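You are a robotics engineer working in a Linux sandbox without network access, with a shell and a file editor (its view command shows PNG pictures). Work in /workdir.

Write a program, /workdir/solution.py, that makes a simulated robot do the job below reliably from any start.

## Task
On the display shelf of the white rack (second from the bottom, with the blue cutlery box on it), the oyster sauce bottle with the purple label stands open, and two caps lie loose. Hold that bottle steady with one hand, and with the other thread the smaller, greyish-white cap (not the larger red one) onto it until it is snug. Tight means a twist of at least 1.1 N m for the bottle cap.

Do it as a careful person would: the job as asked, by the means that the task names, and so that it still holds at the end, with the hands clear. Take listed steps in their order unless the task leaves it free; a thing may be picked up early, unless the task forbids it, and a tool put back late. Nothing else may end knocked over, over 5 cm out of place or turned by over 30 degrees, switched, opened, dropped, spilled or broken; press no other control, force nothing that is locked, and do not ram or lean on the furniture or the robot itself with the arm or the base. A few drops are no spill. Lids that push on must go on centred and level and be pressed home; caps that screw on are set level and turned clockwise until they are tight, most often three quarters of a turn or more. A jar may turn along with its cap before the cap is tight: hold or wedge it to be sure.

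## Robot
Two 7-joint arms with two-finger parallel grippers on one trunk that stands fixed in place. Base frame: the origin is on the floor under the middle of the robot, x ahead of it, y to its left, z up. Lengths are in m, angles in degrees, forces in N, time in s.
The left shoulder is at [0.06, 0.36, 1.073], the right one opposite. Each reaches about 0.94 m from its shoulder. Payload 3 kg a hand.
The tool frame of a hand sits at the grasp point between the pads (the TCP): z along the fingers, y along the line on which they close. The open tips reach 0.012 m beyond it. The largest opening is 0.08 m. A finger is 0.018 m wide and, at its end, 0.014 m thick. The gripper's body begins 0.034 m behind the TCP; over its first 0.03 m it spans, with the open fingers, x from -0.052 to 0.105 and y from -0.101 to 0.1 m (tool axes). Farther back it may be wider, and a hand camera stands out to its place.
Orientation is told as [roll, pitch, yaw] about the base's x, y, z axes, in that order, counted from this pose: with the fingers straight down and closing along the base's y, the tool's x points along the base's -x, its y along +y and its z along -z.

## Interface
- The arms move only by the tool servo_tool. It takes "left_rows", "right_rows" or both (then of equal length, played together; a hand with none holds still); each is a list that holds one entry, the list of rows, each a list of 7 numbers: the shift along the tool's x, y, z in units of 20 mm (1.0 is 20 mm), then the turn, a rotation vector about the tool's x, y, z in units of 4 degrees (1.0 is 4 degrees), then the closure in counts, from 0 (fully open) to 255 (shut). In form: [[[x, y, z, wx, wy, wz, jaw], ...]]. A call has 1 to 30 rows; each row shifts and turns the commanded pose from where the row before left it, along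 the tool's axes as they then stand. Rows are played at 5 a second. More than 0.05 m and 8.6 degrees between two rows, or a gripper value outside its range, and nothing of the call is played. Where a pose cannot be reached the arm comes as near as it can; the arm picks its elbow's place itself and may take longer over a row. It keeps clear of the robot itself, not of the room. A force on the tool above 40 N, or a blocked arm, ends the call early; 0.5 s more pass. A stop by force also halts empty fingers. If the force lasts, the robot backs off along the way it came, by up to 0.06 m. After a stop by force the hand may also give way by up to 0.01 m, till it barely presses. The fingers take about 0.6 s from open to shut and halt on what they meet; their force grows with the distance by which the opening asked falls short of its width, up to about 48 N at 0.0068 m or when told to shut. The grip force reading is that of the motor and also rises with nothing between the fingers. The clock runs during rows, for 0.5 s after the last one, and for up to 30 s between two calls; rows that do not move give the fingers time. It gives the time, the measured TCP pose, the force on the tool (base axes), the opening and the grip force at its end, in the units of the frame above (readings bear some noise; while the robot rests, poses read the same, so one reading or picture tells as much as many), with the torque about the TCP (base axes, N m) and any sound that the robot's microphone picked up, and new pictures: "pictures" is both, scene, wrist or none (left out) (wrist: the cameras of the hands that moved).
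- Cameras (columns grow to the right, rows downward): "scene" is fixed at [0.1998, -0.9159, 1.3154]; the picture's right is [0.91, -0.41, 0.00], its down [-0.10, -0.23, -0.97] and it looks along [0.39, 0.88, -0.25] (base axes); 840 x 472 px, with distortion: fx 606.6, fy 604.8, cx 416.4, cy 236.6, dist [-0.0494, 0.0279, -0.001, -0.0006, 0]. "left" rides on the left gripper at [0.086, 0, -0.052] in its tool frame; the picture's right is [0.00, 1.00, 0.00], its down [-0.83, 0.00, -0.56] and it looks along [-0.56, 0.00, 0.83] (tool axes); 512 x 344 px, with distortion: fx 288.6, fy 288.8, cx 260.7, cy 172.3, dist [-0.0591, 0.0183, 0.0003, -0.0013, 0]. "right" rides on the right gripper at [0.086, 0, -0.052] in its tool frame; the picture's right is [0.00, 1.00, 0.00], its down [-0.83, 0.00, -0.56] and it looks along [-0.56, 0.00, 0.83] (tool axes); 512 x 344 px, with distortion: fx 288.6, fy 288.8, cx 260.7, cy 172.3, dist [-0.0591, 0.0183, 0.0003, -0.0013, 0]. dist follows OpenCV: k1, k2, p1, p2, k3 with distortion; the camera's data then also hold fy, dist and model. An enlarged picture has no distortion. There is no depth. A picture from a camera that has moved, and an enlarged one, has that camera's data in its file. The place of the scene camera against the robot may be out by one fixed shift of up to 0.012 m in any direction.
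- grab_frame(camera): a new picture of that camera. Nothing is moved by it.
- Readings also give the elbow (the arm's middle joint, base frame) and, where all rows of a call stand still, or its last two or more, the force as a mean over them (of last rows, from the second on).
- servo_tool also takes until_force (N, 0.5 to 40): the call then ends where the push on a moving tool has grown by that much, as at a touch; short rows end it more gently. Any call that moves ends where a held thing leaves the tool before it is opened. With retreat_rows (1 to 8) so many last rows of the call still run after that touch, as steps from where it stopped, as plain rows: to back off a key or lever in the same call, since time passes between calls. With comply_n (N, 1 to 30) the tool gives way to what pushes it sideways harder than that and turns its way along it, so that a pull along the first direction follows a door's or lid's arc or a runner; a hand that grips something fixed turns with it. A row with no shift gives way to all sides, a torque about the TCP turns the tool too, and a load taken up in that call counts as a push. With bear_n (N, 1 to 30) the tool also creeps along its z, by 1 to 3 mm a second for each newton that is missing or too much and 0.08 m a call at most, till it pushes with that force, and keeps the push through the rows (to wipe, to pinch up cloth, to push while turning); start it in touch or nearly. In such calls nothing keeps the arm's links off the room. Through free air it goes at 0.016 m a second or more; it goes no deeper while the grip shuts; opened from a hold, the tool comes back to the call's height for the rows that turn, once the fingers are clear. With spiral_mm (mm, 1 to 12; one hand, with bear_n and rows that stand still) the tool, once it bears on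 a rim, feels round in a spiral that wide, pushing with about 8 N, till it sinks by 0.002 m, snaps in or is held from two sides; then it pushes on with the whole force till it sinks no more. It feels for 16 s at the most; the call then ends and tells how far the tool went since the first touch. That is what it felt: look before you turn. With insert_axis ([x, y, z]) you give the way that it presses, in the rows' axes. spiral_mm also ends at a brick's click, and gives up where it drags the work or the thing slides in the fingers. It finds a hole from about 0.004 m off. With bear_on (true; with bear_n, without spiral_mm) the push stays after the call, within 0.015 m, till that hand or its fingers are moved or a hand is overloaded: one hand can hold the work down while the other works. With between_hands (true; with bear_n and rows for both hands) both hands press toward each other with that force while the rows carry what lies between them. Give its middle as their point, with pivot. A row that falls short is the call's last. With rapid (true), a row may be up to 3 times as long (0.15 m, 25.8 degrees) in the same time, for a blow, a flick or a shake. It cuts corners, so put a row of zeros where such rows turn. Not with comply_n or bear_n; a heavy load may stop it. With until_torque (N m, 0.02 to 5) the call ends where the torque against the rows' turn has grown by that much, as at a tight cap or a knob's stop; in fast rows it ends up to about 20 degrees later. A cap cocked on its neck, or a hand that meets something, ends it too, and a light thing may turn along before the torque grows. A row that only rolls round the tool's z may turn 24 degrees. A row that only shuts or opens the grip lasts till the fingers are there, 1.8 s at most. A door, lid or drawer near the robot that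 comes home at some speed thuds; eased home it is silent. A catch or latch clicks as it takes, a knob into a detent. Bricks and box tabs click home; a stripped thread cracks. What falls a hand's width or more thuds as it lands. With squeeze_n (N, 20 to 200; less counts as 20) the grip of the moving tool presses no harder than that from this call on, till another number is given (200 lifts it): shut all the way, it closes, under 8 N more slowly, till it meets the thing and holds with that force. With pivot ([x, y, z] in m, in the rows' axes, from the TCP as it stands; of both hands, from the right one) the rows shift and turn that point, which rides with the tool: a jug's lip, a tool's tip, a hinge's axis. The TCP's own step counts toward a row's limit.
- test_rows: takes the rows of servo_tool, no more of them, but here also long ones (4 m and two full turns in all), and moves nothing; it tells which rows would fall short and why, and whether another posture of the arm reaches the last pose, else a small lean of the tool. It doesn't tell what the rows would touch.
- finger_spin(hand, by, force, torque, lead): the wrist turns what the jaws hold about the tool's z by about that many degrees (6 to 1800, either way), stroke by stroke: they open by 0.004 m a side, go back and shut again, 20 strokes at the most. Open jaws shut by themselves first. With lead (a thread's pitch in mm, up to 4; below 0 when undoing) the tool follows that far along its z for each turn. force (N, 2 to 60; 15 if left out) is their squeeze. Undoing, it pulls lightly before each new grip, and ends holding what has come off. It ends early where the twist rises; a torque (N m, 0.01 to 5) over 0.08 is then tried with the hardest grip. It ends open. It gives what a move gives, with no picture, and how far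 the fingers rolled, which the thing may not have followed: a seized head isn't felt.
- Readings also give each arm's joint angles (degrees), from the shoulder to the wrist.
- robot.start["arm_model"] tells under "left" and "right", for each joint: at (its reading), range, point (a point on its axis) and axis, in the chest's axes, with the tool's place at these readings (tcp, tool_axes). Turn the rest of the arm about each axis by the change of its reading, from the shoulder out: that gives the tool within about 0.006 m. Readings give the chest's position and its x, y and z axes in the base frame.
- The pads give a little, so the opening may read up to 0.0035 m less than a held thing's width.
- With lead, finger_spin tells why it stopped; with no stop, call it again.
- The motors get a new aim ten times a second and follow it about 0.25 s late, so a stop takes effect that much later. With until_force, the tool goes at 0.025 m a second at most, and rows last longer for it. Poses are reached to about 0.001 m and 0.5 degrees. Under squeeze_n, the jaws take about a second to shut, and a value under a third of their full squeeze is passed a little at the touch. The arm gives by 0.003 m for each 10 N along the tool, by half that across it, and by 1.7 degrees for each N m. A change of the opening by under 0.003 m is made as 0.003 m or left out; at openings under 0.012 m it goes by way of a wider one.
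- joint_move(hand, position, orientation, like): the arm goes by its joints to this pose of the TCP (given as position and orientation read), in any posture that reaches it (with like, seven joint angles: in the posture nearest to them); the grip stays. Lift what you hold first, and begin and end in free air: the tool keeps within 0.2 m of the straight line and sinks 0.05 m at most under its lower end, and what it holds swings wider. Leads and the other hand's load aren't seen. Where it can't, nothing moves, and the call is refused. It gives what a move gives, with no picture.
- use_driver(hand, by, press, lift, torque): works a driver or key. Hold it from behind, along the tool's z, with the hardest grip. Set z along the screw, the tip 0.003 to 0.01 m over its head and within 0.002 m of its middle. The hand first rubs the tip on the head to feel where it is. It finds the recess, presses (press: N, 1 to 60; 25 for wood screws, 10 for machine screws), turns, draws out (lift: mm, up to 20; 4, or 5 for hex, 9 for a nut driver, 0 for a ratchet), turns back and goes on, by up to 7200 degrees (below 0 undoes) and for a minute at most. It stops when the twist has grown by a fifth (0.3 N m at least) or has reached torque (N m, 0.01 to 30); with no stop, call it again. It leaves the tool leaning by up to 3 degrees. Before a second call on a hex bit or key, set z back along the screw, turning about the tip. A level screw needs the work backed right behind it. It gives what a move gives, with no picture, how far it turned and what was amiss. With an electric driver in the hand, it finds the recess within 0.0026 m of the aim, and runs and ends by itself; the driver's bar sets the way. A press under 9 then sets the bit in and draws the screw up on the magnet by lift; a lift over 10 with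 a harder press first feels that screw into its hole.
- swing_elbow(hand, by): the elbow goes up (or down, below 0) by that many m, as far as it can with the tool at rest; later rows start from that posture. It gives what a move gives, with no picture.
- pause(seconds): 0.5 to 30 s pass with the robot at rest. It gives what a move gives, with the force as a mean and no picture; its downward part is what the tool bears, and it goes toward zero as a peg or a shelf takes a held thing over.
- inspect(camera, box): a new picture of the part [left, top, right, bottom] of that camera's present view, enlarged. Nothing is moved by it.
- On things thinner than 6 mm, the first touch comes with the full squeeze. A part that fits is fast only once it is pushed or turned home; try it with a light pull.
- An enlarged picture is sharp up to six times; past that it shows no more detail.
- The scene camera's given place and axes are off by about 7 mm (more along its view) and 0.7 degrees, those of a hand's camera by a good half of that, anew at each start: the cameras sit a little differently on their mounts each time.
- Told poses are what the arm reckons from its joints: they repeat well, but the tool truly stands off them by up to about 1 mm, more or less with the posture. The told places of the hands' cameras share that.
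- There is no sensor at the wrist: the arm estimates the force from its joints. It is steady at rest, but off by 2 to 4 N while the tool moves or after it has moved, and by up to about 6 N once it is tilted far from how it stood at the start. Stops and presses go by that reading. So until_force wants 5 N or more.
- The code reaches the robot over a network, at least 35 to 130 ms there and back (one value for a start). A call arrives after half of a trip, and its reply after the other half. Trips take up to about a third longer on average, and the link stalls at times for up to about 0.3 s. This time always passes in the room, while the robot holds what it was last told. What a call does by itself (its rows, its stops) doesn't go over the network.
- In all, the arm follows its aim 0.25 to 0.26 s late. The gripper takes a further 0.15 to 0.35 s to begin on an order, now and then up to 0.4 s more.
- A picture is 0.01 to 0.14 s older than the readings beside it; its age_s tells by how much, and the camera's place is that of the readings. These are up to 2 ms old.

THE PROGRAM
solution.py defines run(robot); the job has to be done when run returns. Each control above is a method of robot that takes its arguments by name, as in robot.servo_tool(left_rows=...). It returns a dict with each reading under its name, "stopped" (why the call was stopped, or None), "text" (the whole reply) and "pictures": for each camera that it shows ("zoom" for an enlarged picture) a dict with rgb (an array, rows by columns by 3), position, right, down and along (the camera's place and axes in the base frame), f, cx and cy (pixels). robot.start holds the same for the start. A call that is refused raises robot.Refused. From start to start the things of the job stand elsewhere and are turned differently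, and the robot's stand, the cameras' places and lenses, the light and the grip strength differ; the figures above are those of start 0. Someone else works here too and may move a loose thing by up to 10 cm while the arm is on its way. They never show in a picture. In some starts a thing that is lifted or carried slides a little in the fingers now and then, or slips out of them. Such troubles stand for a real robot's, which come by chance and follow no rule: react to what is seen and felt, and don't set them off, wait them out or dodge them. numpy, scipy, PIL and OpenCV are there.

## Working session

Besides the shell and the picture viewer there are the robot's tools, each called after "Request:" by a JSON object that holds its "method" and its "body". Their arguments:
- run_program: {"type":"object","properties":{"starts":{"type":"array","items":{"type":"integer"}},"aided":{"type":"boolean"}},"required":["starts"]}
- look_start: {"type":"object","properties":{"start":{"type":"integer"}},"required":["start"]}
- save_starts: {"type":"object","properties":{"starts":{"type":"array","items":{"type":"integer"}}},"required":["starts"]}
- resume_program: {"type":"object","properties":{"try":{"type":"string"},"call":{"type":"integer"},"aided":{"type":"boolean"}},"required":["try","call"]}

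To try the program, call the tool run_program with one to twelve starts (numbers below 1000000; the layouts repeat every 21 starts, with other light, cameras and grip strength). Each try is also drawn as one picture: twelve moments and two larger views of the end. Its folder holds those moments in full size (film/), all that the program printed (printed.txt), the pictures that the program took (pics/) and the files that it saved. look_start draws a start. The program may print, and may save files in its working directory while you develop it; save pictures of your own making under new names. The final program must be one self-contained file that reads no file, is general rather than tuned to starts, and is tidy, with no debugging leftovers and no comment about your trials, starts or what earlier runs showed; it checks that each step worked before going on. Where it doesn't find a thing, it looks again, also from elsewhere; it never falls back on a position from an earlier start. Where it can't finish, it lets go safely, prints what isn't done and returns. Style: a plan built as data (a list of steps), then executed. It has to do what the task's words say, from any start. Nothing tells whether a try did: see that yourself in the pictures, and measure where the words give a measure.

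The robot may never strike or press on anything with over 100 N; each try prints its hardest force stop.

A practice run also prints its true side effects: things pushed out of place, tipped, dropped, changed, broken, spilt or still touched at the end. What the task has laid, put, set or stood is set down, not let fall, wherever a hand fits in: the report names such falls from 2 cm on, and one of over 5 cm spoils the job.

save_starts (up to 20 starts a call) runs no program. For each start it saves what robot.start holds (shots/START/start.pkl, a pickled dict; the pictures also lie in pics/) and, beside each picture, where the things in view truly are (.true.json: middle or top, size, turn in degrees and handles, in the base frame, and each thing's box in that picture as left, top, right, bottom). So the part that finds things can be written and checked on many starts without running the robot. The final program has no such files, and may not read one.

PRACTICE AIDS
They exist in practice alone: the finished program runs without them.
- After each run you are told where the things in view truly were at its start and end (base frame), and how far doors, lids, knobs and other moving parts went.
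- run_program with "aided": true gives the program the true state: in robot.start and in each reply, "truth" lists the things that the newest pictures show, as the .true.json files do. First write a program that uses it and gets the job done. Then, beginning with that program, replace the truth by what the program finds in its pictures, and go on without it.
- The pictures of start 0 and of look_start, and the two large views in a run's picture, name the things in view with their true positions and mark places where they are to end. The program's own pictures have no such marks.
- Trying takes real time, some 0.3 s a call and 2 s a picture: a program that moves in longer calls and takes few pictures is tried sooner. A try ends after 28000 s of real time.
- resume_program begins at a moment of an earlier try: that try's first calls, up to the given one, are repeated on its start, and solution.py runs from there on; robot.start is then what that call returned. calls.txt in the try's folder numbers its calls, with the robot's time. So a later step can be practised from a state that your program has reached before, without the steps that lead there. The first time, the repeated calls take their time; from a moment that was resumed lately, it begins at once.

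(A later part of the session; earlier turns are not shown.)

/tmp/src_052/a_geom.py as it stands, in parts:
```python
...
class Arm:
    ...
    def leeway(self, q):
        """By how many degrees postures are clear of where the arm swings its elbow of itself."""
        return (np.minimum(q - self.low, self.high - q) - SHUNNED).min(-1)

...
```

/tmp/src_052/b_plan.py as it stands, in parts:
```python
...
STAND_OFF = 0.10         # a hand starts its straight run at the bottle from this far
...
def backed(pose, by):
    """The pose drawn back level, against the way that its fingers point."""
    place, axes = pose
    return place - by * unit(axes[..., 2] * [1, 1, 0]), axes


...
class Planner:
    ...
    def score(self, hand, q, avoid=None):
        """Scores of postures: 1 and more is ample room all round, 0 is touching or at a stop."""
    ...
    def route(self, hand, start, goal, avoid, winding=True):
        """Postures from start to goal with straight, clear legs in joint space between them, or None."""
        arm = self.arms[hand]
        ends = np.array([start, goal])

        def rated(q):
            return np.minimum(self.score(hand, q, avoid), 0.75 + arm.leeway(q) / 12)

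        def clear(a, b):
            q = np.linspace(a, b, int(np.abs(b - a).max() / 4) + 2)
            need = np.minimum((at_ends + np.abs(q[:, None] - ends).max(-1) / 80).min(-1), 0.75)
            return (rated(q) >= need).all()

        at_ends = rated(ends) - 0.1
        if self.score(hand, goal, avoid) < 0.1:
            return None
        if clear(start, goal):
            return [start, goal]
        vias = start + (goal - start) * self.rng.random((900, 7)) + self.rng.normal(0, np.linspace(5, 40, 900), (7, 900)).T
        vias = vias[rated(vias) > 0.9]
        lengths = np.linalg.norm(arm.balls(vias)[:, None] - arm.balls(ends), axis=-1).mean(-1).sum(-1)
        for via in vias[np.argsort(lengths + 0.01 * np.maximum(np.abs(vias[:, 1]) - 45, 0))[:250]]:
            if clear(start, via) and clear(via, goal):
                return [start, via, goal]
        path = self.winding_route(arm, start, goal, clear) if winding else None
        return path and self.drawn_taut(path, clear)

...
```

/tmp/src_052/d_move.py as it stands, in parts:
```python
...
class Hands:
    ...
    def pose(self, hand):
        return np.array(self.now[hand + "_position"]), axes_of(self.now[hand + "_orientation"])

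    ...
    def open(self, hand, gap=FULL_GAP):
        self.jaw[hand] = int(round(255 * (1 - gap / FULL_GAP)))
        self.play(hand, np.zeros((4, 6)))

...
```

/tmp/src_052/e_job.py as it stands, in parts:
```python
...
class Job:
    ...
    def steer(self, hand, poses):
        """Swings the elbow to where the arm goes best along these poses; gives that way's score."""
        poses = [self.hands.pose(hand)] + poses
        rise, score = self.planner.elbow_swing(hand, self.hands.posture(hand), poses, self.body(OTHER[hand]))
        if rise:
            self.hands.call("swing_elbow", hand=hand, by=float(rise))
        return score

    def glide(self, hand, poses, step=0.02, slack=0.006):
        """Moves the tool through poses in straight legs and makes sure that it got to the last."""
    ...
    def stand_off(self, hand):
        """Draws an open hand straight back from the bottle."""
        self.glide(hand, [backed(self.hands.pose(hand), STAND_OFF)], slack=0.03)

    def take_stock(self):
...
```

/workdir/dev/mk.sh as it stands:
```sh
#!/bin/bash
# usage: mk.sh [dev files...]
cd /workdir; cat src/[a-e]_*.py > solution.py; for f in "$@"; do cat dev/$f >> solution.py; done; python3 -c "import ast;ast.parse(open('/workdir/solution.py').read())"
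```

```bash
cd /workdir && cat dev/troute.py dev/load.py dev/trace.py | head -150; python3 - <<'E'
import re
p='/workdir/src/e_job.py'; s=open(p).read()
old='''        self.glide(hand, [backed(self.hands.pose(hand), STAND_OFF)], slack=0.03)
'''
new='''        clear = backed(self.hands.pose(hand), STAND_OFF)
        self.steer(hand, [clear])
        self.glide(hand, [clear], slack=0.03)
'''
assert s.count(old)==1
open(p,'w').write(s.replace(old,new))
p='/workdir/src/b_plan.py'; s=open(p).read()
old='''            return np.minimum(self.score(hand, q, avoid), 0.75 + arm.leeway(q) / 12)

        def clear(a, b):
            q = np.linspace(a, b, int(np.abs(b - a).max() / 4) + 2)
            need = np.minimum((at_ends + np.abs(q[:, None] - ends).max(-1) / 80).min(-1), 0.75)
            return (rated(q) >= need).all()
'''
new='''            return np.array([self.score(hand, q, avoid), 0.75 + arm.leeway(q) / 12])

        def clear(a, b):
            q = np.linspace(a, b, int(np.abs(b - a).max() / 4) + 2)
            need = np.minimum((at_ends[:, None] + np.abs(q[:, None] - ends).max(-1) / 80).min(-1), 0.75)
            return (rated(q) >= need).all()
'''
assert s.count(old)==1
s=s.replace(old,new)
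old="vias = vias[rated(vias) > 0.9]"
assert s.count(old)==1
s=s.replace(old,"vias = vias[rated(vias).min(0) > 0.9]")
open(p,'w').write(s)
E
```

```text
import time,sys,pickle,numpy as np
from load import load; from known import *
S=load("abcde")
if "ALT" in __import__("os").environ: exec(open("/tmp/new_e.py").read(),S.__dict__)
def info(arm,path):
    if path is None: return 'NONE'
    q=np.concatenate([np.linspace(a,b,20) for a,b in zip(path,path[1:])]); p=arm.tool(q)[0]
    return '%d:%.2f/%.2f'%(len(path),np.linalg.norm(np.diff(p,axis=0),axis=-1).sum(),np.linalg.norm(p[0]-p[-1]))
for s in (map(int,sys.argv[1:]) if len(sys.argv)>1 else range(21)):
    st=pickle.load(open(f'../shots/{s}/start.pkl','rb'))
    arms={h:S.Arm(h,st) for h in S.OTHER}; rack,foot,cap=layout(S,s); P=S.Planner(arms,rack)
    q={h:np.array(st[h+'_joint angles']) for h in arms}; out=[]; t=time.time()
    for hand,across,(height,dip) in S.STATIONS:
        spot=rack.axes@[rack.origin@rack.axes[:,0]-.1,across,height]
        path=P.station(hand,q[hand],spot,dip,P.body(S.OTHER[hand],q[S.OTHER[hand]]))
        out.append(info(arms[hand],path))
        if path: q[hand]=path[-1]
    print(s,'tour',' '.join(out),'%.0fs'%(time.time()-t))
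    T=P.teamwork(foot,cap); W,H=T.worker,T.holder; out=[]; t=time.time()
    entry=P.retreat(W,T.carry,P.body(H,T.hold.away[-1]))
    out.append('H '+info(arms[H],P.route(H,q[H],T.hold.away[-1],P.body(W,q[W]))))
    out.append('W '+info(arms[W],P.route(W,q[W],entry.q,P.body(H,T.hold.away[-1]))))
    out.append('(W '+info(arms[W],P.route(W,q[W],entry.q,P.body(H,q[H]))))
    out.append('H '+info(arms[H],P.route(H,q[H],T.hold.away[-1],P.body(W,entry.q)))+')')
    av=S.joined(P.body(H,T.hold.q),S.bottle_balls(T.bench))
    out.append('cap '+info(arms[W],P.route(W,T.carry.away[-1],T.cap.q,av)))
    out.append('hov '+info(arms[W],P.route(W,T.cap.q,T.screw.q,av)))
    e=T.screw.q.copy(); e[6]=-185 if W=='right' else 95
    out.append('neck '+info(arms[W],P.route(W,e,T.carry.away[-1],av)))
    print('    %s %.2f'%(W[0],T.score),' '.join(out),'%.0fs'%(time.time()-t),flush=True)
import glob,types,sys
def load(parts='abcdef'):
    S=types.ModuleType('S'); src=''.join(open(f).read() for f in sorted(glob.glob('/workdir/src/[a-z]_*.py')) if f.split('/')[-1][0] in parts)
    open('/tmp/S_all.py','w').write(src); exec(compile(src,'/tmp/S_all.py','exec'),S.__dict__); return S


# ======== dev only
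import pickle, time, sys, faulthandler, resource
faulthandler.dump_traceback_later(1800,exit=True,file=open('watchdog.txt','w'))
np.set_printoptions(suppress=True,linewidth=200,precision=4)
_CALLS=open('calls.pkl','wb'); _LOG=open('log.txt','w'); _J=[None]; _last=[None]
def _log(*a): print(*a,file=_LOG,flush=True)
def _truth(H,name):
    t=[t for t in H.now.get('truth',[]) if t['name']==name and t['centre'][2]<1.15]
    return t[0] if t else None
def _tr(H):
    b,c=_truth(H,'oyster sauce bottle'),_truth(H,'bottle cap')
    return 'b %s c %s'%(b and (b['centre'],b['yaw'],b['tilt']),c and (c['centre'],c['yaw'],c['tilt']))
_call=Hands.call; _n=[0]
def call(self,control,**a):
    before={h:(self.posture(h),self.pose(h)) for h in OTHER}
    r=_call(self,control,**a); _n[0]+=1; J=_J[0]
    pickle.dump((_n[0],control,a,before,{h:(self.posture(h),self.pose(h)) for h in OTHER},r['stopped']),_CALLS); _CALLS.flush()
    h=a.get('hand') or a.get('camera') or ('left' if 'left_rows' in a else 'right')
    opts={k:v for k,v in a.items() if k not in('left_rows','right_rows','hand','camera','position','orientation','like')}
    extra=''
    if h in OTHER:
        if J and J.planner: extra=' sc %.2f'%J.planner.score(h,self.posture(h),J.planner.body(OTHER[h],self.posture(OTHER[h])))
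        if 'like' in a:
            dev=np.abs(self.posture(h)-a['like']).max(); extra+=' qdev %.0f'%dev
            if dev>10: extra+=' like %s got %s'%(np.round(a['like']),self.posture(h).round())
        _log('%3d t%.0f %s %s%s'%(_n[0],self.now['clock'],control[:5],h[0],opts or ''),self.pose(h)[0],'gap %.4f/%.4f g%.0f'%(self.gap(h),self.gap(OTHER[h]),self.now[h+'_grip_force']),'F',np.array(self.now[h+'_contact_force']),'Tz %.2f/%.2f'%(self.torque(h)[2],self.torque(OTHER[h])[2]),'q7 %.0f'%self.posture(h)[6]+extra,_tr(self),(r['stopped'] or '')[:70],*[l[:120] for l in r['text'].split('\n') if 'reach' in l or 'sound' in l or 'heard' in l])
    return r
Hands.call=call
def _keep(name,x): pickle.dump(x,open(name+'.pkl','wb'))
def _wrap(name,action):
    def f(job):
        _J[0]=job; _log('==',name); t=time.process_time()
        try: action(job)
        except Trouble as e: _log('!! TROUBLE',e); raise
        finally:
            if action is Job.survey and job.foot is not None: _log('   rack',job.rack.yaw,job.rack.origin@job.rack.axes,'foot',job.foot,'cap',job.cap)
            if action is Job.take_places and job.team: T=job.team; _keep('team%d'%job.surveys,T); _log('   team',T.worker,'%.2f'%T.score,T.bench,'carry %.2f dip %d legs %d entry %.2f hold %.2f'%(T.carry.score,T.carry.dip,len(T.carry.poses),T.carry.entry.score,T.hold.score))
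            if action is Job.reach_bottle: _log('   foot',job.foot)
            _log('   cpu %.1f rss %d MB'%(time.process_time()-t,resource.getrusage(resource.RUSAGE_SELF).ru_maxrss/1024))
    return f
WORK=[(n,_wrap(n,a),g) for n,a,g in WORK]; TIDYING=[(n,_wrap(n,a),g) for n,a,g in TIDYING]
def _spy(name,show):
    fn=globals()[name]
    def f(*a,**k):
        r=fn(*a,**k); _log('   '+name,None if r is None else show(r)); return r
    globals()[name]=f
_spy('find_bottle',lambda r:r); _spy('find_cap',lambda r:r); _spy('find_held_bottle',lambda r:(r[0],np.degrees(r[1][:2]).round(1)))
_fc=find_clutter
def find_clutter(views,rack,foot):
    r=_fc(views,rack,foot); J=_J[0]
    pickle.dump(dict(taken=np.packbits(r),yaw=rack.yaw,origin=rack.origin,foot=foot,cap=J.cap,shifts=J.shifts,truth=J.hands.now.get('truth'),q={h:J.hands.posture(h) for h in OTHER}),open('survey%d.pkl'%J.surveys,'wb')); return r
_tw=Job.twist
def twist(self):
    r=_tw(self); _log('   twist %.2f'%r); return r
Job.twist=twist
_st=Job.steer
def steer(self,hand,poses):
    r=_st(self,hand,poses)
    if r<0.5: _log('   steer %s %.2f (%d poses)'%(hand,r,len(poses)))
    return r
Job.steer=steer
_td=Job.touch_down
def touch_down(self,offset):
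    r=_td(self,offset); _log('   landing %.1f at'%(r*1000),np.array(offset)*1000); return r
Job.touch_down=touch_down
```

```bash
cd /workdir && dev/mk.sh trace.py
```

```text
(no output)
```

Request:
{"method": "run_program", "body": {"starts": [203,204,207,208,224,225], "aided": true}}

```text
start 203: the program ran to its end; ended at 494 s after 318 calls; force stops 0; side effects: none; picture: runs/053_start203/film.png
truly, at the start (base frame, m): oyster sauce bottle middle [0.819, -0.136, 0.89], turned 176.0 degrees; spray bottle box middle [0.55, -0.62, 1.352], turned -87.0 degrees; bamboo salt jar middle [0.533, -0.473, 1.29], turned -77.0 degrees; jar lid middle [0.533, -0.473, 1.336], turned -77.0 degrees; oyster sauce bottle middle [0.533, -0.121, 1.326], turned -89.0 degrees; bamboo salt jar middle [0.644, -0.479, 1.29], turned -83.0 degrees; oyster sauce bottle middle [0.645, -0.004, 1.326], turned -90.0 degrees; rice vinegar bottle middle [0.642, 0.11, 1.357], turned -87.0 degrees; msg seasoning jar middle [0.533, -0.358, 1.307], turned -85.0 degrees; magnetic price tag middle [0.447, 0.152, 0.772], turned -90.0 degrees; display carton flap middle [0.703, -0.565, 1.034], turned to -0.0 degrees (shut 0.0, open 170.0); jar lid middle [0.644, -0.479, 1.336], turned -83.0 degrees; dark soy sauce bottle middle [0.645, 0.229, 1.357], turned -92.0 degrees; bottle cap middle [0.533, -0.121, 1.413], turned -89.0 degrees; bottle cap middle [0.57, 0.13, 0.807], turned -90.0 degrees; sugar jar middle [0.538, -0.241, 1.283], turned -88.0 degrees
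truly, at the end (base frame, m): oyster sauce bottle middle [0.821, -0.143, 0.89], turned 167.0 degrees; display cutlery box lid middle [0.636, 0.375, 0.868], turned to -0.0 degrees (shut 0.0, open 110.0); magnetic price tag middle [0.447, 0.152, 0.772], turned -90.0 degrees; cutlery box middle [0.636, 0.376, 0.831], turned -86.0 degrees; light soy sauce bottle middle [0.646, 0.353, 1.357], turned -93.0 degrees; dark soy sauce bottle middle [0.645, 0.229, 1.357], turned -92.0 degrees
truly, parts that move: display carton flap turns from 0 (shut) to 170 (open) degrees: -0 at the start, -0 to -0 on the way, -0 at the end; display cutlery box lid turns from 0 (shut) to 110 (open) degrees: -0 at the start, -0 to -0 on the way, -0 at the end
The cap took a twist of 1.34 N m.
The cap is tight and the bottle stands in its place.

start 204: the program ran to its end; ended at 458 s after 295 calls; force stops 0; side effects: none; picture: runs/053_start204/film.png
truly, at the start (base frame, m): oyster sauce bottle middle [0.792, -0.066, 0.89], turned -53.0 degrees; magnetic price tag middle [0.447, -0.254, 1.215], turned -90.0 degrees; magnetic price tag middle [0.447, -0.086, 1.215], turned -90.0 degrees; light soy sauce bottle middle [0.535, 0.146, 1.357], turned -77.0 degrees; oyster sauce bottle middle [0.536, -0.208, 1.326], turned -100.0 degrees; dark soy sauce bottle middle [0.538, 0.034, 1.357], turned -89.0 degrees; oyster sauce bottle middle [0.533, -0.321, 1.326], turned -89.0 degrees; rice vinegar bottle middle [0.534, -0.09, 1.357], turned -77.0 degrees; magnetic price tag middle [0.447, -0.44, 1.215], turned -90.0 degrees; dark soy sauce bottle middle [0.645, 0.029, 1.357], turned -92.0 degrees; oyster sauce bottle middle [0.645, -0.204, 1.326], turned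 -90.0 degrees; sugar jar middle [0.538, -0.441, 1.283], turned -88.0 degrees; rice vinegar bottle middle [0.642, -0.09, 1.357], turned -87.0 degrees; jar lid middle [0.538, -0.441, 1.324], turned -88.0 degrees; display cutlery box lid middle [0.636, 0.175, 0.868], turned to -0.0 degrees (shut 0.0, open 110.0); jar lid middle [0.52, -0.35, 0.81], turned -90.0 degrees
truly, at the end (base frame, m): oyster sauce bottle middle [0.797, -0.069, 0.89], turned -56.0 degrees; magnetic price tag middle [0.447, -0.254, 1.215], turned -90.0 degrees; magnetic price tag middle [0.447, -0.44, 1.215], turned -90.0 degrees; magnetic price tag middle [0.447, -0.332, 0.762], turned -90.0 degrees; magnetic price tag middle [0.447, -0.086, 1.215], turned -90.0 degrees; jar lid middle [0.6, -0.476, 0.888], turned -92.0 degrees; magnetic price tag middle [0.447, -0.558, 1.215], turned -90.0 degrees; oyster sauce bottle middle [0.533, -0.321, 1.326], turned -89.0 degrees; jar lid middle [0.608, -0.549, 0.932], turned -104.0 degrees; sugar jar middle [0.6, -0.476, 0.847], turned -92.0 degrees; oyster sauce bottle middle [0.536, -0.208, 1.326], turned -100.0 degrees; sugar jar middle [0.538, -0.441, 1.283], turned -88.0 degrees; msg seasoning jar middle [0.608, -0.549, 0.871], turned -104.0 degrees; jar lid middle [0.538, -0.441, 1.324], turned -88.0 degrees; magnetic price tag middle [0.447, -0.676, 1.215], turned -90.0 degrees; magnetic price tag middle [0.447, 0.032, 1.215], turned -90.0 degrees
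truly, parts that move: display cutlery box lid turns from 0 (shut) to 110 (open) degrees: -0 at the start, -0 to -0 on the way, -0 at the end; display carton flap turns from 0 (shut) to 170 (open) degrees: -0 at the start, -0 to -0 on the way, -0 at the end
The cap took a twist of 1.53 N m.
The cap is tight and the bottle stands in its place.

start 207: the program ran to its end; ended at 555 s after 375 calls; force stops 0; side effects: none; picture: runs/053_start207/film.png
truly, at the start (base frame, m): oyster sauce bottle middle [0.872, -0.081, 0.89], turned -180.0 degrees; jar lid middle [0.658, -0.299, 0.932], turned -104.0 degrees; jar lid middle [0.65, -0.226, 0.888], turned -92.0 degrees; magnetic price tag middle [0.497, 0.202, 0.772], turned -90.0 degrees; bottle cap middle [0.62, 0.18, 0.807], turned -90.0 degrees; jar lid middle [0.57, -0.1, 0.81], turned -90.0 degrees; msg seasoning jar middle [0.658, -0.299, 0.871], turned -104.0 degrees; sugar jar middle [0.65, -0.226, 0.847], turned -92.0 degrees; display cutlery box lid middle [0.686, 0.426, 0.868], turned to -0.0 degrees (shut 0.0, open 110.0); bamboo salt jar middle [0.661, -0.364, 0.854], turned -104.0 degrees; magnetic price tag middle [0.497, -0.082, 0.762], turned -90.0 degrees
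truly, at the end (base frame, m): oyster sauce bottle middle [0.876, -0.079, 0.89], turned 174.0 degrees; magnetic price tag middle [0.497, 0.202, 0.772], turned -90.0 degrees; display cutlery box lid middle [0.686, 0.426, 0.868], turned to -0.0 degrees (shut 0.0, open 110.0); cutlery box middle [0.686, 0.426, 0.831], turned -85.0 degrees
truly, parts that move: display cutlery box lid turns from 0 (shut) to 110 (open) degrees: -0 at the start, -0 to -0 on the way, -0 at the end; display carton flap turns from 0 (shut) to 170 (open) degrees: -0 at the start, -0 to -0 on the way, -0 at the end
The cap took a twist of 1.21 N m.
The cap is tight and the bottle stands in its place.

start 208: the program ran to its end; ended at 433 s after 290 calls; force stops 0; side effects: none; picture: runs/053_start208/film.png
truly, at the start (base frame, m): oyster sauce bottle middle [0.934, -0.132, 0.89], turned 59.0 degrees; magnetic price tag middle [0.547, 0.15, 1.215], turned -90.0 degrees; magnetic price tag middle [0.547, 0.032, 1.215], turned -90.0 degrees; magnetic price tag middle [0.547, -0.44, 1.215], turned -90.0 degrees; light soy sauce bottle middle [0.635, 0.146, 1.357], turned -77.0 degrees; dark soy sauce bottle middle [0.638, 0.035, 1.357], turned -89.0 degrees; oyster sauce bottle middle [0.633, -0.321, 1.326], turned -89.0 degrees; oyster sauce bottle middle [0.636, -0.208, 1.326], turned -100.0 degrees; sugar jar middle [0.639, -0.441, 1.283], turned -88.0 degrees; magnetic price tag middle [0.547, -0.558, 1.215], turned -90.0 degrees; jar lid middle [0.639, -0.441, 1.324], turned -88.0 degrees; sugar jar middle [0.748, -0.438, 1.283], turned -90.0 degrees; oyster sauce bottle middle [0.745, -0.204, 1.326], turned -90.0 degrees; jar lid middle [0.748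, -0.438, 1.324], turned -90.0 degrees; jar lid middle [0.62, -0.35, 0.81], turned -90.0 degrees; display cutlery box lid middle [0.736, 0.176, 0.868], turned to -0.0 degrees (shut 0.0, open 110.0)
truly, at the end (base frame, m): oyster sauce bottle middle [0.938, -0.13, 0.89], turned 37.0 degrees; display cutlery box lid middle [0.736, 0.176, 0.868], turned to -0.0 degrees (shut 0.0, open 110.0); magnetic price tag middle [0.547, -0.048, 0.772], turned -90.0 degrees; cutlery box middle [0.736, 0.176, 0.831], turned -85.0 degrees; magnetic price tag middle [0.547, -0.254, 1.215], turned -90.0 degrees; oyster sauce bottle middle [0.636, -0.208, 1.326], turned -100.0 degrees
truly, parts that move: display cutlery box lid turns from 0 (shut) to 110 (open) degrees: -0 at the start, -0 to -0 on the way, -0 at the end; display carton flap turns from 0 (shut) to 170 (open) degrees: -0 at the start, -0 to -0 on the way, -0 at the end
The cap took a twist of 1.28 N m.
The cap is tight and the bottle stands in its place.

start 224: the program ran to its end; ended at 431 s after 284 calls; force stops 0; side effects: none; picture: runs/053_start224/film.png
truly, at the start (base frame, m): oyster sauce bottle middle [0.819, -0.136, 0.89], turned 176.0 degrees; jar lid middle [0.6, -0.276, 0.888], turned -92.0 degrees; jar lid middle [0.608, -0.349, 0.932], turned -104.0 degrees; jar lid middle [0.52, -0.15, 0.81], turned -90.0 degrees; magnetic price tag middle [0.447, -0.132, 0.762], turned -90.0 degrees; sugar jar middle [0.6, -0.276, 0.847], turned -92.0 degrees; msg seasoning jar middle [0.608, -0.349, 0.871], turned -104.0 degrees; light soy sauce bottle middle [0.683, -0.084, 0.831], turned 150.0 degrees; bamboo salt jar middle [0.611, -0.415, 0.854], turned -104.0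 degrees; magnetic price tag middle [0.447, 0.152, 0.772], turned -90.0 degrees; bottle cap middle [0.57, 0.13, 0.807], turned -90.0 degrees
truly, at the end (base frame, m): oyster sauce bottle middle [0.821, -0.139, 0.89], turned 173.0 degrees; display cutlery box lid middle [0.636, 0.375, 0.868], turned to -0.0 degrees (shut 0.0, open 110.0); magnetic price tag middle [0.447, 0.152, 0.772], turned -90.0 degrees; cutlery box middle [0.636, 0.376, 0.831], turned -86.0 degrees
truly, parts that move: display cutlery box lid turns from 0 (shut) to 110 (open) degrees: -0 at the start, -0 to -0 on the way, -0 at the end; display carton flap turns from 0 (shut) to 170 (open) degrees: -0 at the start, -0 to -0 on the way, -0 at the end
The cap took a twist of 1.32 N m.
The cap is tight and the bottle stands in its place.

start 225: the program ran to its end; ended at 420 s after 276 calls; force stops 0; side effects: none; picture: runs/053_start225/film.png
truly, at the start (base frame, m): oyster sauce bottle middle [0.792, -0.066, 0.89], turned -53.0 degrees; magnetic price tag middle [0.447, 0.15, 1.215], turned -90.0 degrees; magnetic price tag middle [0.447, -0.254, 1.215], turned -90.0 degrees; magnetic price tag middle [0.447, 0.032, 1.215], turned -90.0 degrees; light soy sauce bottle middle [0.535, 0.146, 1.357], turned -77.0 degrees; oyster sauce bottle middle [0.536, -0.208, 1.326], turned -100.0 degrees; magnetic price tag middle [0.447, -0.44, 1.215], turned -90.0 degrees; oyster sauce bottle middle [0.533, -0.321, 1.326], turned -89.0 degrees; rice vinegar bottle middle [0.534, -0.09, 1.357], turned -77.0 degrees; sugar jar middle [0.539, -0.441, 1.283], turned -88.0 degrees; oyster sauce bottle middle [0.645, -0.204, 1.326], turned -90.0 degrees; rice vinegar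 bottle middle [0.642, -0.089, 1.357], turned -87.0 degrees; jar lid middle [0.52, -0.35, 0.81], turned -90.0 degrees; magnetic price tag middle [0.447, -0.332, 0.762], turned -90.0 degrees; magnetic price tag middle [0.447, -0.048, 0.772], turned -90.0 degrees; display cutlery box lid middle [0.636, 0.176, 0.868], turned to -0.0 degrees (shut 0.0, open 110.0)
truly, at the end (base frame, m): oyster sauce bottle middle [0.79, -0.07, 0.89], turned -53.0 degrees; magnetic price tag middle [0.447, -0.254, 1.215], turned -90.0 degrees; magnetic price tag middle [0.447, -0.44, 1.215], turned -90.0 degrees; magnetic price tag middle [0.447, -0.086, 1.215], turned -90.0 degrees; oyster sauce bottle middle [0.533, -0.321, 1.326], turned -89.0 degrees; oyster sauce bottle middle [0.536, -0.208, 1.326], turned -100.0 degrees; sugar jar middle [0.539, -0.441, 1.283], turned -88.0 degrees; magnetic price tag middle [0.447, 0.032, 1.215], turned -90.0 degrees; light soy sauce bottle middle [0.683, -0.284, 0.831], turned 150.0 degrees; rice vinegar bottle middle [0.534, -0.09, 1.357], turned -77.0 degrees; oyster sauce bottle middle [0.645, -0.204, 1.326], turned -90.0 degrees; magnetic price tag middle [0.447, -0.048, 0.772], turned -90.0 degrees
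truly, parts that move: display cutlery box lid turns from 0 (shut) to 110 (open) degrees: -0 at the start, -0 to -0 on the way, -0 at the end; display carton flap turns from 0 (shut) to 170 (open) degrees: -0 at the start, -0 to -0 on the way, -0 at the end
The cap took a twist of 1.29 N m.
The cap is tight and the bottle stands in its place.
```

```bash
cd /workdir/dev && python3 t55.py '053'; ls ../runs/053_start208
```

```text
053_start203 joint (19, 46, 'l', 15, array([-0.07,  0.19,  1.09])) servo (13, 281, 'l', 15, array([-0.07,  0.19,  1.09]))
053_start204 joint (22, 12, 'l', 37, array([-0.05,  0.37,  0.99])) servo (18, 284, 'l', 19, array([ 0.11, -0.28,  1.12]))
053_start207 joint (26, 11, 'l', 42, array([-0.04,  0.15,  1.12])) servo (16, 155, 'r', 24, array([-0.04, -0.16,  1.19]))
053_start208 joint (24, 38, 'r', 41, array([-0.04, -0.77,  1.17])) servo (8, 286, 'r', 11, array([-0.02, -0.63,  1.12]))
053_start224 joint (17, 45, 'l', 15, array([-0.07,  0.19,  1.09])) servo (12, 83, 'r', 41, array([ 0.47, -0.4 ,  0.99]))
053_start225 joint (19, 11, 'l', 41, array([-0.03,  0.52,  1.18])) servo (18, 262, 'l', 19, array([ 0.02, -0.29,  1.12]))
calls.pkl
calls.txt
film
film.png
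log.txt
pics
printed.txt
solution.py
survey1.pkl
team1.pkl
watchdog.txt
```

```bash
cd /workdir/runs && for d in 04[4-9]_start* 05*_start*; do if [ -f $d/log.txt ]; then python3 - "$d" <<'E'
import sys,re
d=sys.argv[1]; L=open(d+'/log.txt').read().split('\n'); out=[]; cur=None; step=None; ys=[]
for l in L:
    if l.startswith('=='): step=l[3:]; continue
    m=re.search(r"b \(\[(.*?)\], ([-\d.]+), ([-\d.]+)\)",l)
    if m: ys.append((step,float(m.group(2))))
if ys:
    y0=ys[0][1]; last={}
    for s,y in ys: last[s]=(y-y0+180)%360-180
    print(d,' '.join('%s:%d'%(s.split()[0][:4]+s.split()[-1][:3],v) for s,v in last.items()))
E
fi; done
```

```text
044_start148 drawrac:0 findcap:0 brinpla:0 reacbot:0 brinout:31 holdste:32 findcap:32 pickcap:32 setbot:31 runthr:31 tighcap:14 letcap:16 holdupr:16 takebac:16 stanbac:-17
044_start149 findcap:0 brinpla:0 reacbot:0 brinout:52 holdste:52 findcap:52 pickcap:52 setbot:54 runthr:55 tighcap:49 letcap:51 holdupr:51 takebac:51 stanbac:-1
044_start150 findcap:0 brinpla:0 reacbot:0 brinout:18 holdste:18 findcap:18 pickcap:18 setbot:17 runthr:16 tighcap:9 letcap:11 holdupr:11 takebac:11 stanbac:-8
044_start151 drawrac:0 findcap:0 brinpla:0 reacbot:0 brinout:2 holdste:1 findcap:1 pickcap:1 setbot:1 runthr:-1 tighcap:-39 letcap:-38 holdupr:-38 takebac:-38 stanbac:-39
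044_start152 findcap:0 brinpla:0 reacbot:0 brinout:45 holdste:46 findcap:46 pickcap:46 setbot:47 runthr:49 tighcap:37 letcap:38 holdupr:38 takebac:38 stanbac:-7
044_start154 findcap:0 brinpla:0 reacbot:0 brinout:-4 holdste:-4 findcap:-4 pickcap:-4 setbot:-4 runthr:-6 tighcap:-14 letcap:-14 holdupr:-14 takebac:-14 stanbac:-9
044_start155 findcap:0 brinpla:0 reacbot:0 brinout:-77 holdste:-77 findcap:-77 pickcap:-77 setbot:-77 runthr:-76 tighcap:-83 letcap:-82 holdupr:-82 takebac:-82 stanbac:-3 makepla:-3
044_start156 findcap:0 brinpla:0 reacbot:0 brinout:72 holdste:72 findcap:72 pickcap:73 setbot:73 runthr:73 tighcap:67 letcap:69 holdupr:69 takebac:69 stanbac:-4
049_start183 drawrac:0 findcap:0 brinpla:0 reacbot:0 brinout:-80 holdste:-80 findcap:-80 pickcap:-79 setbot:-79 runthr:-77 tighcap:-83 letcap:-81 holdupr:-81 takebac:-81 stanbac:-1 makepla:-1
052_start203 drawrac:0 findcap:0 brinpla:0 reacbot:0 brinout:100 holdste:100 findcap:100 pickcap:100 setbot:100 runthr:100 tighcap:82 letcap:83 holdupr:83 takebac:82 stanbac:-23
052_start204 drawrac:0 findcap:0 brinpla:0 reacbot:0 brinout:-80 holdste:-79 findcap:-79 pickcap:-79 setbot:-79 runthr:-76 tighcap:-79 letcap:-78 holdupr:-78 takebac:-75 stanbac:2
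052_start207 drawrac:0 findcap:0 brinpla:0 reacbot:0 brinout:108 holdste:107 findcap:107 pickcap:107 setbot:108 runthr:107 tighcap:99 letcap:101 holdupr:101 takebac:101 stanbac:-8
052_start208 drawrac:0 findcap:0 brinpla:0 reacbot:0 brinout:-5 holdste:-4 findcap:-4 pickcap:-4 setbot:-4 runthr:-4 tighcap:-24 letcap:-23 holdupr:-23 takebac:-22 stanbac:-17
052_start224 drawrac:0 findcap:0 brinpla:0 reacbot:0 brinout:93 holdste:93 findcap:93 pickcap:93 setbot:93 runthr:93 tighcap:83 letcap:85 holdupr:85 takebac:85 stanbac:-9
052_start225 drawrac:0 findcap:0 brinpla:0 reacbot:0 brinout:-74 holdste:-74 findcap:-74 pickcap:-74 setbot:-74 runthr:-74 tighcap:-77 letcap:-75 holdupr:-75 takebac:-75 stanbac:3
053_start203 drawrac:0 findcap:0 brinpla:0 reacbot:0 brinout:101 holdste:101 findcap:101 pickcap:101 setbot:101 runthr:100 tighcap:87 letcap:89 holdupr:89 takebac:89 stanbac:-9
053_start204 drawrac:0 findcap:0 brinpla:0 reacbot:0 brinout:-79 holdste:-78 findcap:-78 pickcap:-79 setbot:-78 runthr:-77 tighcap:-83 letcap:-82 holdupr:-82 takebac:-82 stanbac:-3
053_start207 drawrac:0 findcap:0 brinpla:0 reacbot:0 brinout:81 holdste:81 findcap:81 pickcap:81 setbot:82 runthr:87 tighcap:73 letcap:75 holdupr:75 takebac:75 stanbac:-6
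053_start208 drawrac:0 findcap:0 brinpla:0 reacbot:0 brinout:-4 holdste:-4 findcap:-4 pickcap:-4 setbot:-4 runthr:-4 tighcap:-25 letcap:-23 holdupr:-23 takebac:-23 stanbac:-22
053_start224 drawrac:0 findcap:0 brinpla:0 reacbot:0 brinout:94 holdste:93 findcap:93 pickcap:93 setbot:93 runthr:93 tighcap:86 letcap:89 holdupr:89 takebac:90 stanbac:-3
053_start225 drawrac:0 findcap:0 brinpla:0 reacbot:0 brinout:-80 holdste:-80 findcap:-80 pickcap:-80 setbot:-79 runthr:-77 tighcap:-83 letcap:-81 holdupr:-81 takebac:-81 stanbac:0
```

```bash
cd /workdir && tail -3 runs/044_start151/calls.txt; cat runs/044_start151/printed.txt; printf 'def run(robot):\n    robot.pause(seconds=1)\n' > solution.py; sed -n '/tighten the cap/,/let go of the cap/p' runs/053_start208/log.txt | grep -v twist | cut -c1-260 | awk 'NR%2==0' | head -60
```

```text
261 399.1 s servo_tool
262 399.2 s grab_frame
263 400.6 s servo_tool
The cap took a twist of 1.26 N m.
The cap is tight and the bottle stands in its place.
193 t293 servo r [0.3991 0.101  1.1034] gap 0.0373/0.0517 g40 F [ 0.2  0.4 -3.2] Tz -0.52/0.04 q7 -36 sc 1.25 b ([0.4, 0.1, 1.009], 55.0, 1) c ([0.399, 0.101, 1.097], -84.0, 1) 
195 t296 servo r [0.3989 0.1016 1.1042] gap 0.0463/0.0517 g0 F [ 1.   0.5 -0.9] Tz -0.20/-0.25 q7 -37 sc 1.28 b ([0.399, 0.1, 1.009], 54.0, 1) c ([0.399, 0.101, 1.097], -85.0, 1) 
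197 t299 servo r [0.3985 0.1011 1.104 ] gap 0.0503/0.0517 g0 F [ 1.4 -0.7 -1.6] Tz -0.09/-0.22 q7 25 sc 1.13 b ([0.399, 0.1, 1.01], 54.0, 1) c ([0.399, 0.101, 1.097], -85.0, 1) 
199 t301 servo r [0.4003 0.1005 1.0981] gap 0.0503/0.0517 g0 F [0.4 0.2 0.4] Tz -0.05/-0.22 q7 27 sc 1.22 b ([0.399, 0.1, 1.009], 54.0, 1) c ([0.399, 0.101, 1.097], -85.0, 1) 
201 t304 servo r [0.3996 0.1009 1.0987] gap 0.0376/0.0517 g41 F [-0.6  0.4  2.5] Tz 0.63/-0.75 q7 29 sc 1.13 b ([0.399, 0.1, 1.01], 53.0, 0) c ([0.399, 0.1, 1.097], -87.0, 0) 
203 t307 servo r [0.4001 0.1008 1.0988] gap 0.0376/0.0516 g42 F [-0.3  1.   2.8] Tz 0.71/-0.88 q7 37 sc 1.15 b ([0.399, 0.1, 1.01], 50.0, 0) c ([0.399, 0.1, 1.097], -94.0, 0) 
205 t309 servo r [0.4005 0.1011 1.0993] gap 0.0376/0.0512 g41 F [ 0.  -0.3  2.4] Tz 0.73/-1.00 q7 45 sc 1.12 b ([0.399, 0.1, 1.011], 45.0, 0) c ([0.399, 0.101, 1.098], -101.0, 0) 
207 t311 servo r [0.4009 0.1009 1.0993] gap 0.0372/0.0512 g40 F [1.9 0.4 2.4] Tz 0.79/-1.08 q7 53 sc 1.15 b ([0.398, 0.101, 1.011], 45.0, 0) c ([0.398, 0.101, 1.098], -102.0, 0) 
209 t314 servo r [0.4006 0.1008 1.0997] gap 0.0372/0.0512 g40 F [ 1.2 -0.6  2.9] Tz 1.06/-1.46 q7 60 sc 1.21 b ([0.398, 0.101, 1.011], 44.0, 0) c ([0.397, 0.101, 1.098], -107.0, 0) 
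211 t316 servo r [0.4004 0.1005 1.0991] gap 0.0373/0.0507 g40 F [2.1 1.5 2.3] Tz 0.40/-0.60 q7 70 sc 1.35 b ([0.398, 0.101, 1.011], 41.0, 0) c ([0.398, 0.101, 1.098], -114.0, 0) 
213 t318 servo r [0.3998 0.1008 1.1002] gap 0.0373/0.0506 g40 F [2.4 0.9 3.8] Tz 1.19/-1.53 q7 76 sc 1.36 b ([0.397, 0.102, 1.012], 36.0, 0) c ([0.397, 0.102, 1.099], -120.0, 0) 
215 t322 servo r [0.4003 0.1005 1.098 ] gap 0.0411/0.0506 g0 F [ 0.5  1.6 -0.8] Tz -0.03/-0.15 q7 78 sc 1.36 b ([0.399, 0.102, 1.011], 38.0, 0) c ([0.4, 0.102, 1.098], -117.0, 0) 
217 t325 servo r [0.4004 0.1005 1.098 ] gap 0.0501/0.0506 g0 F [ 0.5  1.7 -0.8] Tz -0.03/-0.14 q7 78 sc 1.36 b ([0.399, 0.102, 1.011], 38.0, 0) c ([0.4, 0.102, 1.098], -117.0, 0) 
219 t326 servo r [0.3997 0.1006 1.0979] gap 0.0501/0.0506 g0 F [1.  1.2 0.1] Tz -0.14/-0.14 q7 31 sc 1.20 b ([0.399, 0.102, 1.011], 38.0, 0) c ([0.4, 0.102, 1.098], -117.0, 0) 
221 t330 servo r{'squeeze_n': 200} [0.3997 0.1007 1.0983] gap 0.0378/0.0506 g41 F [1.3 2.1 0. ] Tz -0.15/-0.21 q7 32 sc 1.19 b ([0.4, 0.101, 1.011], 39.0, 1) c ([0.4, 0.101, 1.098], -117.0, 1) 
223 t332 servo r [0.4001 0.1015 1.0992] gap 0.0374/0.0506 g40 F [-0.6  0.4  2.1] Tz 0.55/-1.15 q7 39 sc 1.13 b ([0.398, 0.101, 1.012], 37.0, 0) c ([0.399, 0.101, 1.099], -119.0, 0) 
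225 t335 servo r [0.4003 0.1013 1.099 ] gap 0.0374/0.0506 g40 F [0.9 0.5 1.5] Tz 0.84/-1.34 q7 47 sc 1.13 b ([0.398, 0.101, 1.012], 37.0, 0) c ([0.398, 0.101, 1.099], -119.0, 0) 
227 t337 servo r [0.4003 0.1011 1.0988] gap 0.0377/0.0506 g41 F [0.7 1.9 1.9] Tz 0.79/-1.12 q7 55 sc 1.16 b ([0.398, 0.101, 1.012], 37.0, 0) c ([0.397, 0.101, 1.099], -119.0, 0) 
229 t339 servo r [0.4004 0.1013 1.0987] gap 0.0377/0.0506 g40 F [1.  0.8 1.5] Tz 0.70/-1.03 q7 63 sc 1.23 b ([0.398, 0.101, 1.012], 37.0, 0) c ([0.398, 0.101, 1.099], -119.0, 0) 
231 t342 servo r [0.4003 0.1013 1.0987] gap 0.0373/0.0506 g39 F [ 0.9 -0.4  1.9] Tz 0.66/-0.96 q7 71 sc 1.32 b ([0.398, 0.102, 1.012], 37.0, 0) c ([0.398, 0.102, 1.099], -119.0, 0) 
233 t344 servo r [0.4003 0.1012 1.099 ] gap 0.0374/0.0508 g40 F [-0.2  0.4  2.8] Tz 1.04/-1.42 q7 78 sc 1.36 b ([0.398, 0.101, 1.012], 34.0, 0) c ([0.398, 0.102, 1.099], -122.0, 1) 
   cpu 0.1 rss 311 MB
```

Request:
{"method": "resume_program", "body": {"try": "044_start151", "call": 263, "aided": true}}

```text
start 151: the program ran to its end; ended at 402 s after 1 calls; force stops 0; side effects: none; picture: runs/054_start151/film.png
truly, at the start (base frame, m): oyster sauce bottle middle [0.696, -0.163, 0.89], turned -74.0 degrees; magnetic price tag middle [0.597, 0.132, 1.215], turned -90.0 degrees; magnetic price tag middle [0.597, 0.25, 1.215], turned -90.0 degrees; dark soy sauce bottle middle [0.688, 0.134, 1.357], turned -89.0 degrees; rice vinegar bottle middle [0.684, 0.01, 1.357], turned -77.0 degrees; light soy sauce bottle middle [0.685, 0.246, 1.357], turned -77.0 degrees; dark soy sauce bottle middle [0.795, 0.129, 1.357], turned -92.0 degrees; oyster sauce bottle middle [0.686, -0.108, 1.326], turned -100.0 degrees; bottle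 cap middle [0.688, 0.134, 1.47], turned -89.0 degrees; light soy sauce bottle middle [0.796, 0.253, 1.357], turned -93.0 degrees; bottle cap middle [0.686, -0.108, 1.413], turned -100.0 degrees; oyster sauce bottle middle [0.795, -0.104, 1.326], turned -90.0 degrees; bottle cap middle [0.795, 0.129, 1.47], turned -92.0 degrees; bottle cap middle [0.796, 0.253, 1.47], turned -93.0 degrees; bottle cap middle [0.795, -0.104, 1.413], turned -90.0 degrees; magnetic price tag middle [0.597, 0.052, 0.772], turned -90.0 degrees
truly, at the end (base frame, m): oyster sauce bottle middle [0.694, -0.163, 0.89], turned -113.0 degrees; bottle cap middle [0.694, -0.163, 0.977], turned -22.0 degrees; jar lid middle [0.67, -0.25, 0.81], turned -90.0 degrees; magnetic price tag middle [0.597, -0.232, 0.762], turned -90.0 degrees; magnetic price tag middle [0.597, 0.052, 0.772], turned -90.0 degrees; magnetic price tag middle [0.597, -0.154, 1.215], turned -90.0 degrees; magnetic price tag middle [0.597, 0.014, 1.215], turned -90.0 degrees; magnetic price tag middle [0.597, -0.34, 1.215], turned -90.0 degrees; jar lid middle [0.75, -0.376, 0.888], turned -92.0 degrees; light soy sauce bottle middle [0.833, -0.184, 0.831], turned 150.0 degrees; sugar jar middle [0.75, -0.376, 0.847], turned -92.0 degrees; display cutlery box lid middle [0.786, 0.275, 0.868], turned to -0.0 degrees (shut 0.0, open 110.0); magnetic price tag middle [0.597, 0.25, 1.215], turned -90.0 degrees; magnetic price tag middle [0.597, 0.132, 1.215], turned -90.0 degrees; cutlery box middle [0.786, 0.276, 0.831], turned -86.0 degrees; oyster sauce bottle middle [0.683, -0.221, 1.326], turned -89.0 degrees
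truly, parts that move: display cutlery box lid turns from 0 (shut) to 110 (open) degrees: -0 at the start, -0 to -0 on the way, -0 at the end
```

```bash
cd /workdir && dev/mk.sh && cp -r src /tmp/src_055 && wc -l solution.py && md5sum solution.py && grep -n "truth\|open(\|pickle\|print(" solution.py; python3 -m pyflakes solution.py 2>&1 | head
```

```text
1803 solution.py
f2eb9d6e5e77e7eb00ade4880d5b820f  solution.py
1142:    def open(self, hand, gap=FULL_GAP):
1150:            self.open(hand, np.clip(width, 0, gap))
1320:            self.hands.open(self.worker)
1722:        print(f"The cap took a twist of {peaks.max():.2f} N m.")
1792:            print(f"Could not {name}: {trouble}")
1803:    print("Not done: " + "; ".join(undone) if undone else "The cap is tight and the bottle stands in its place.")
python3.13: No module named pyflakes
```

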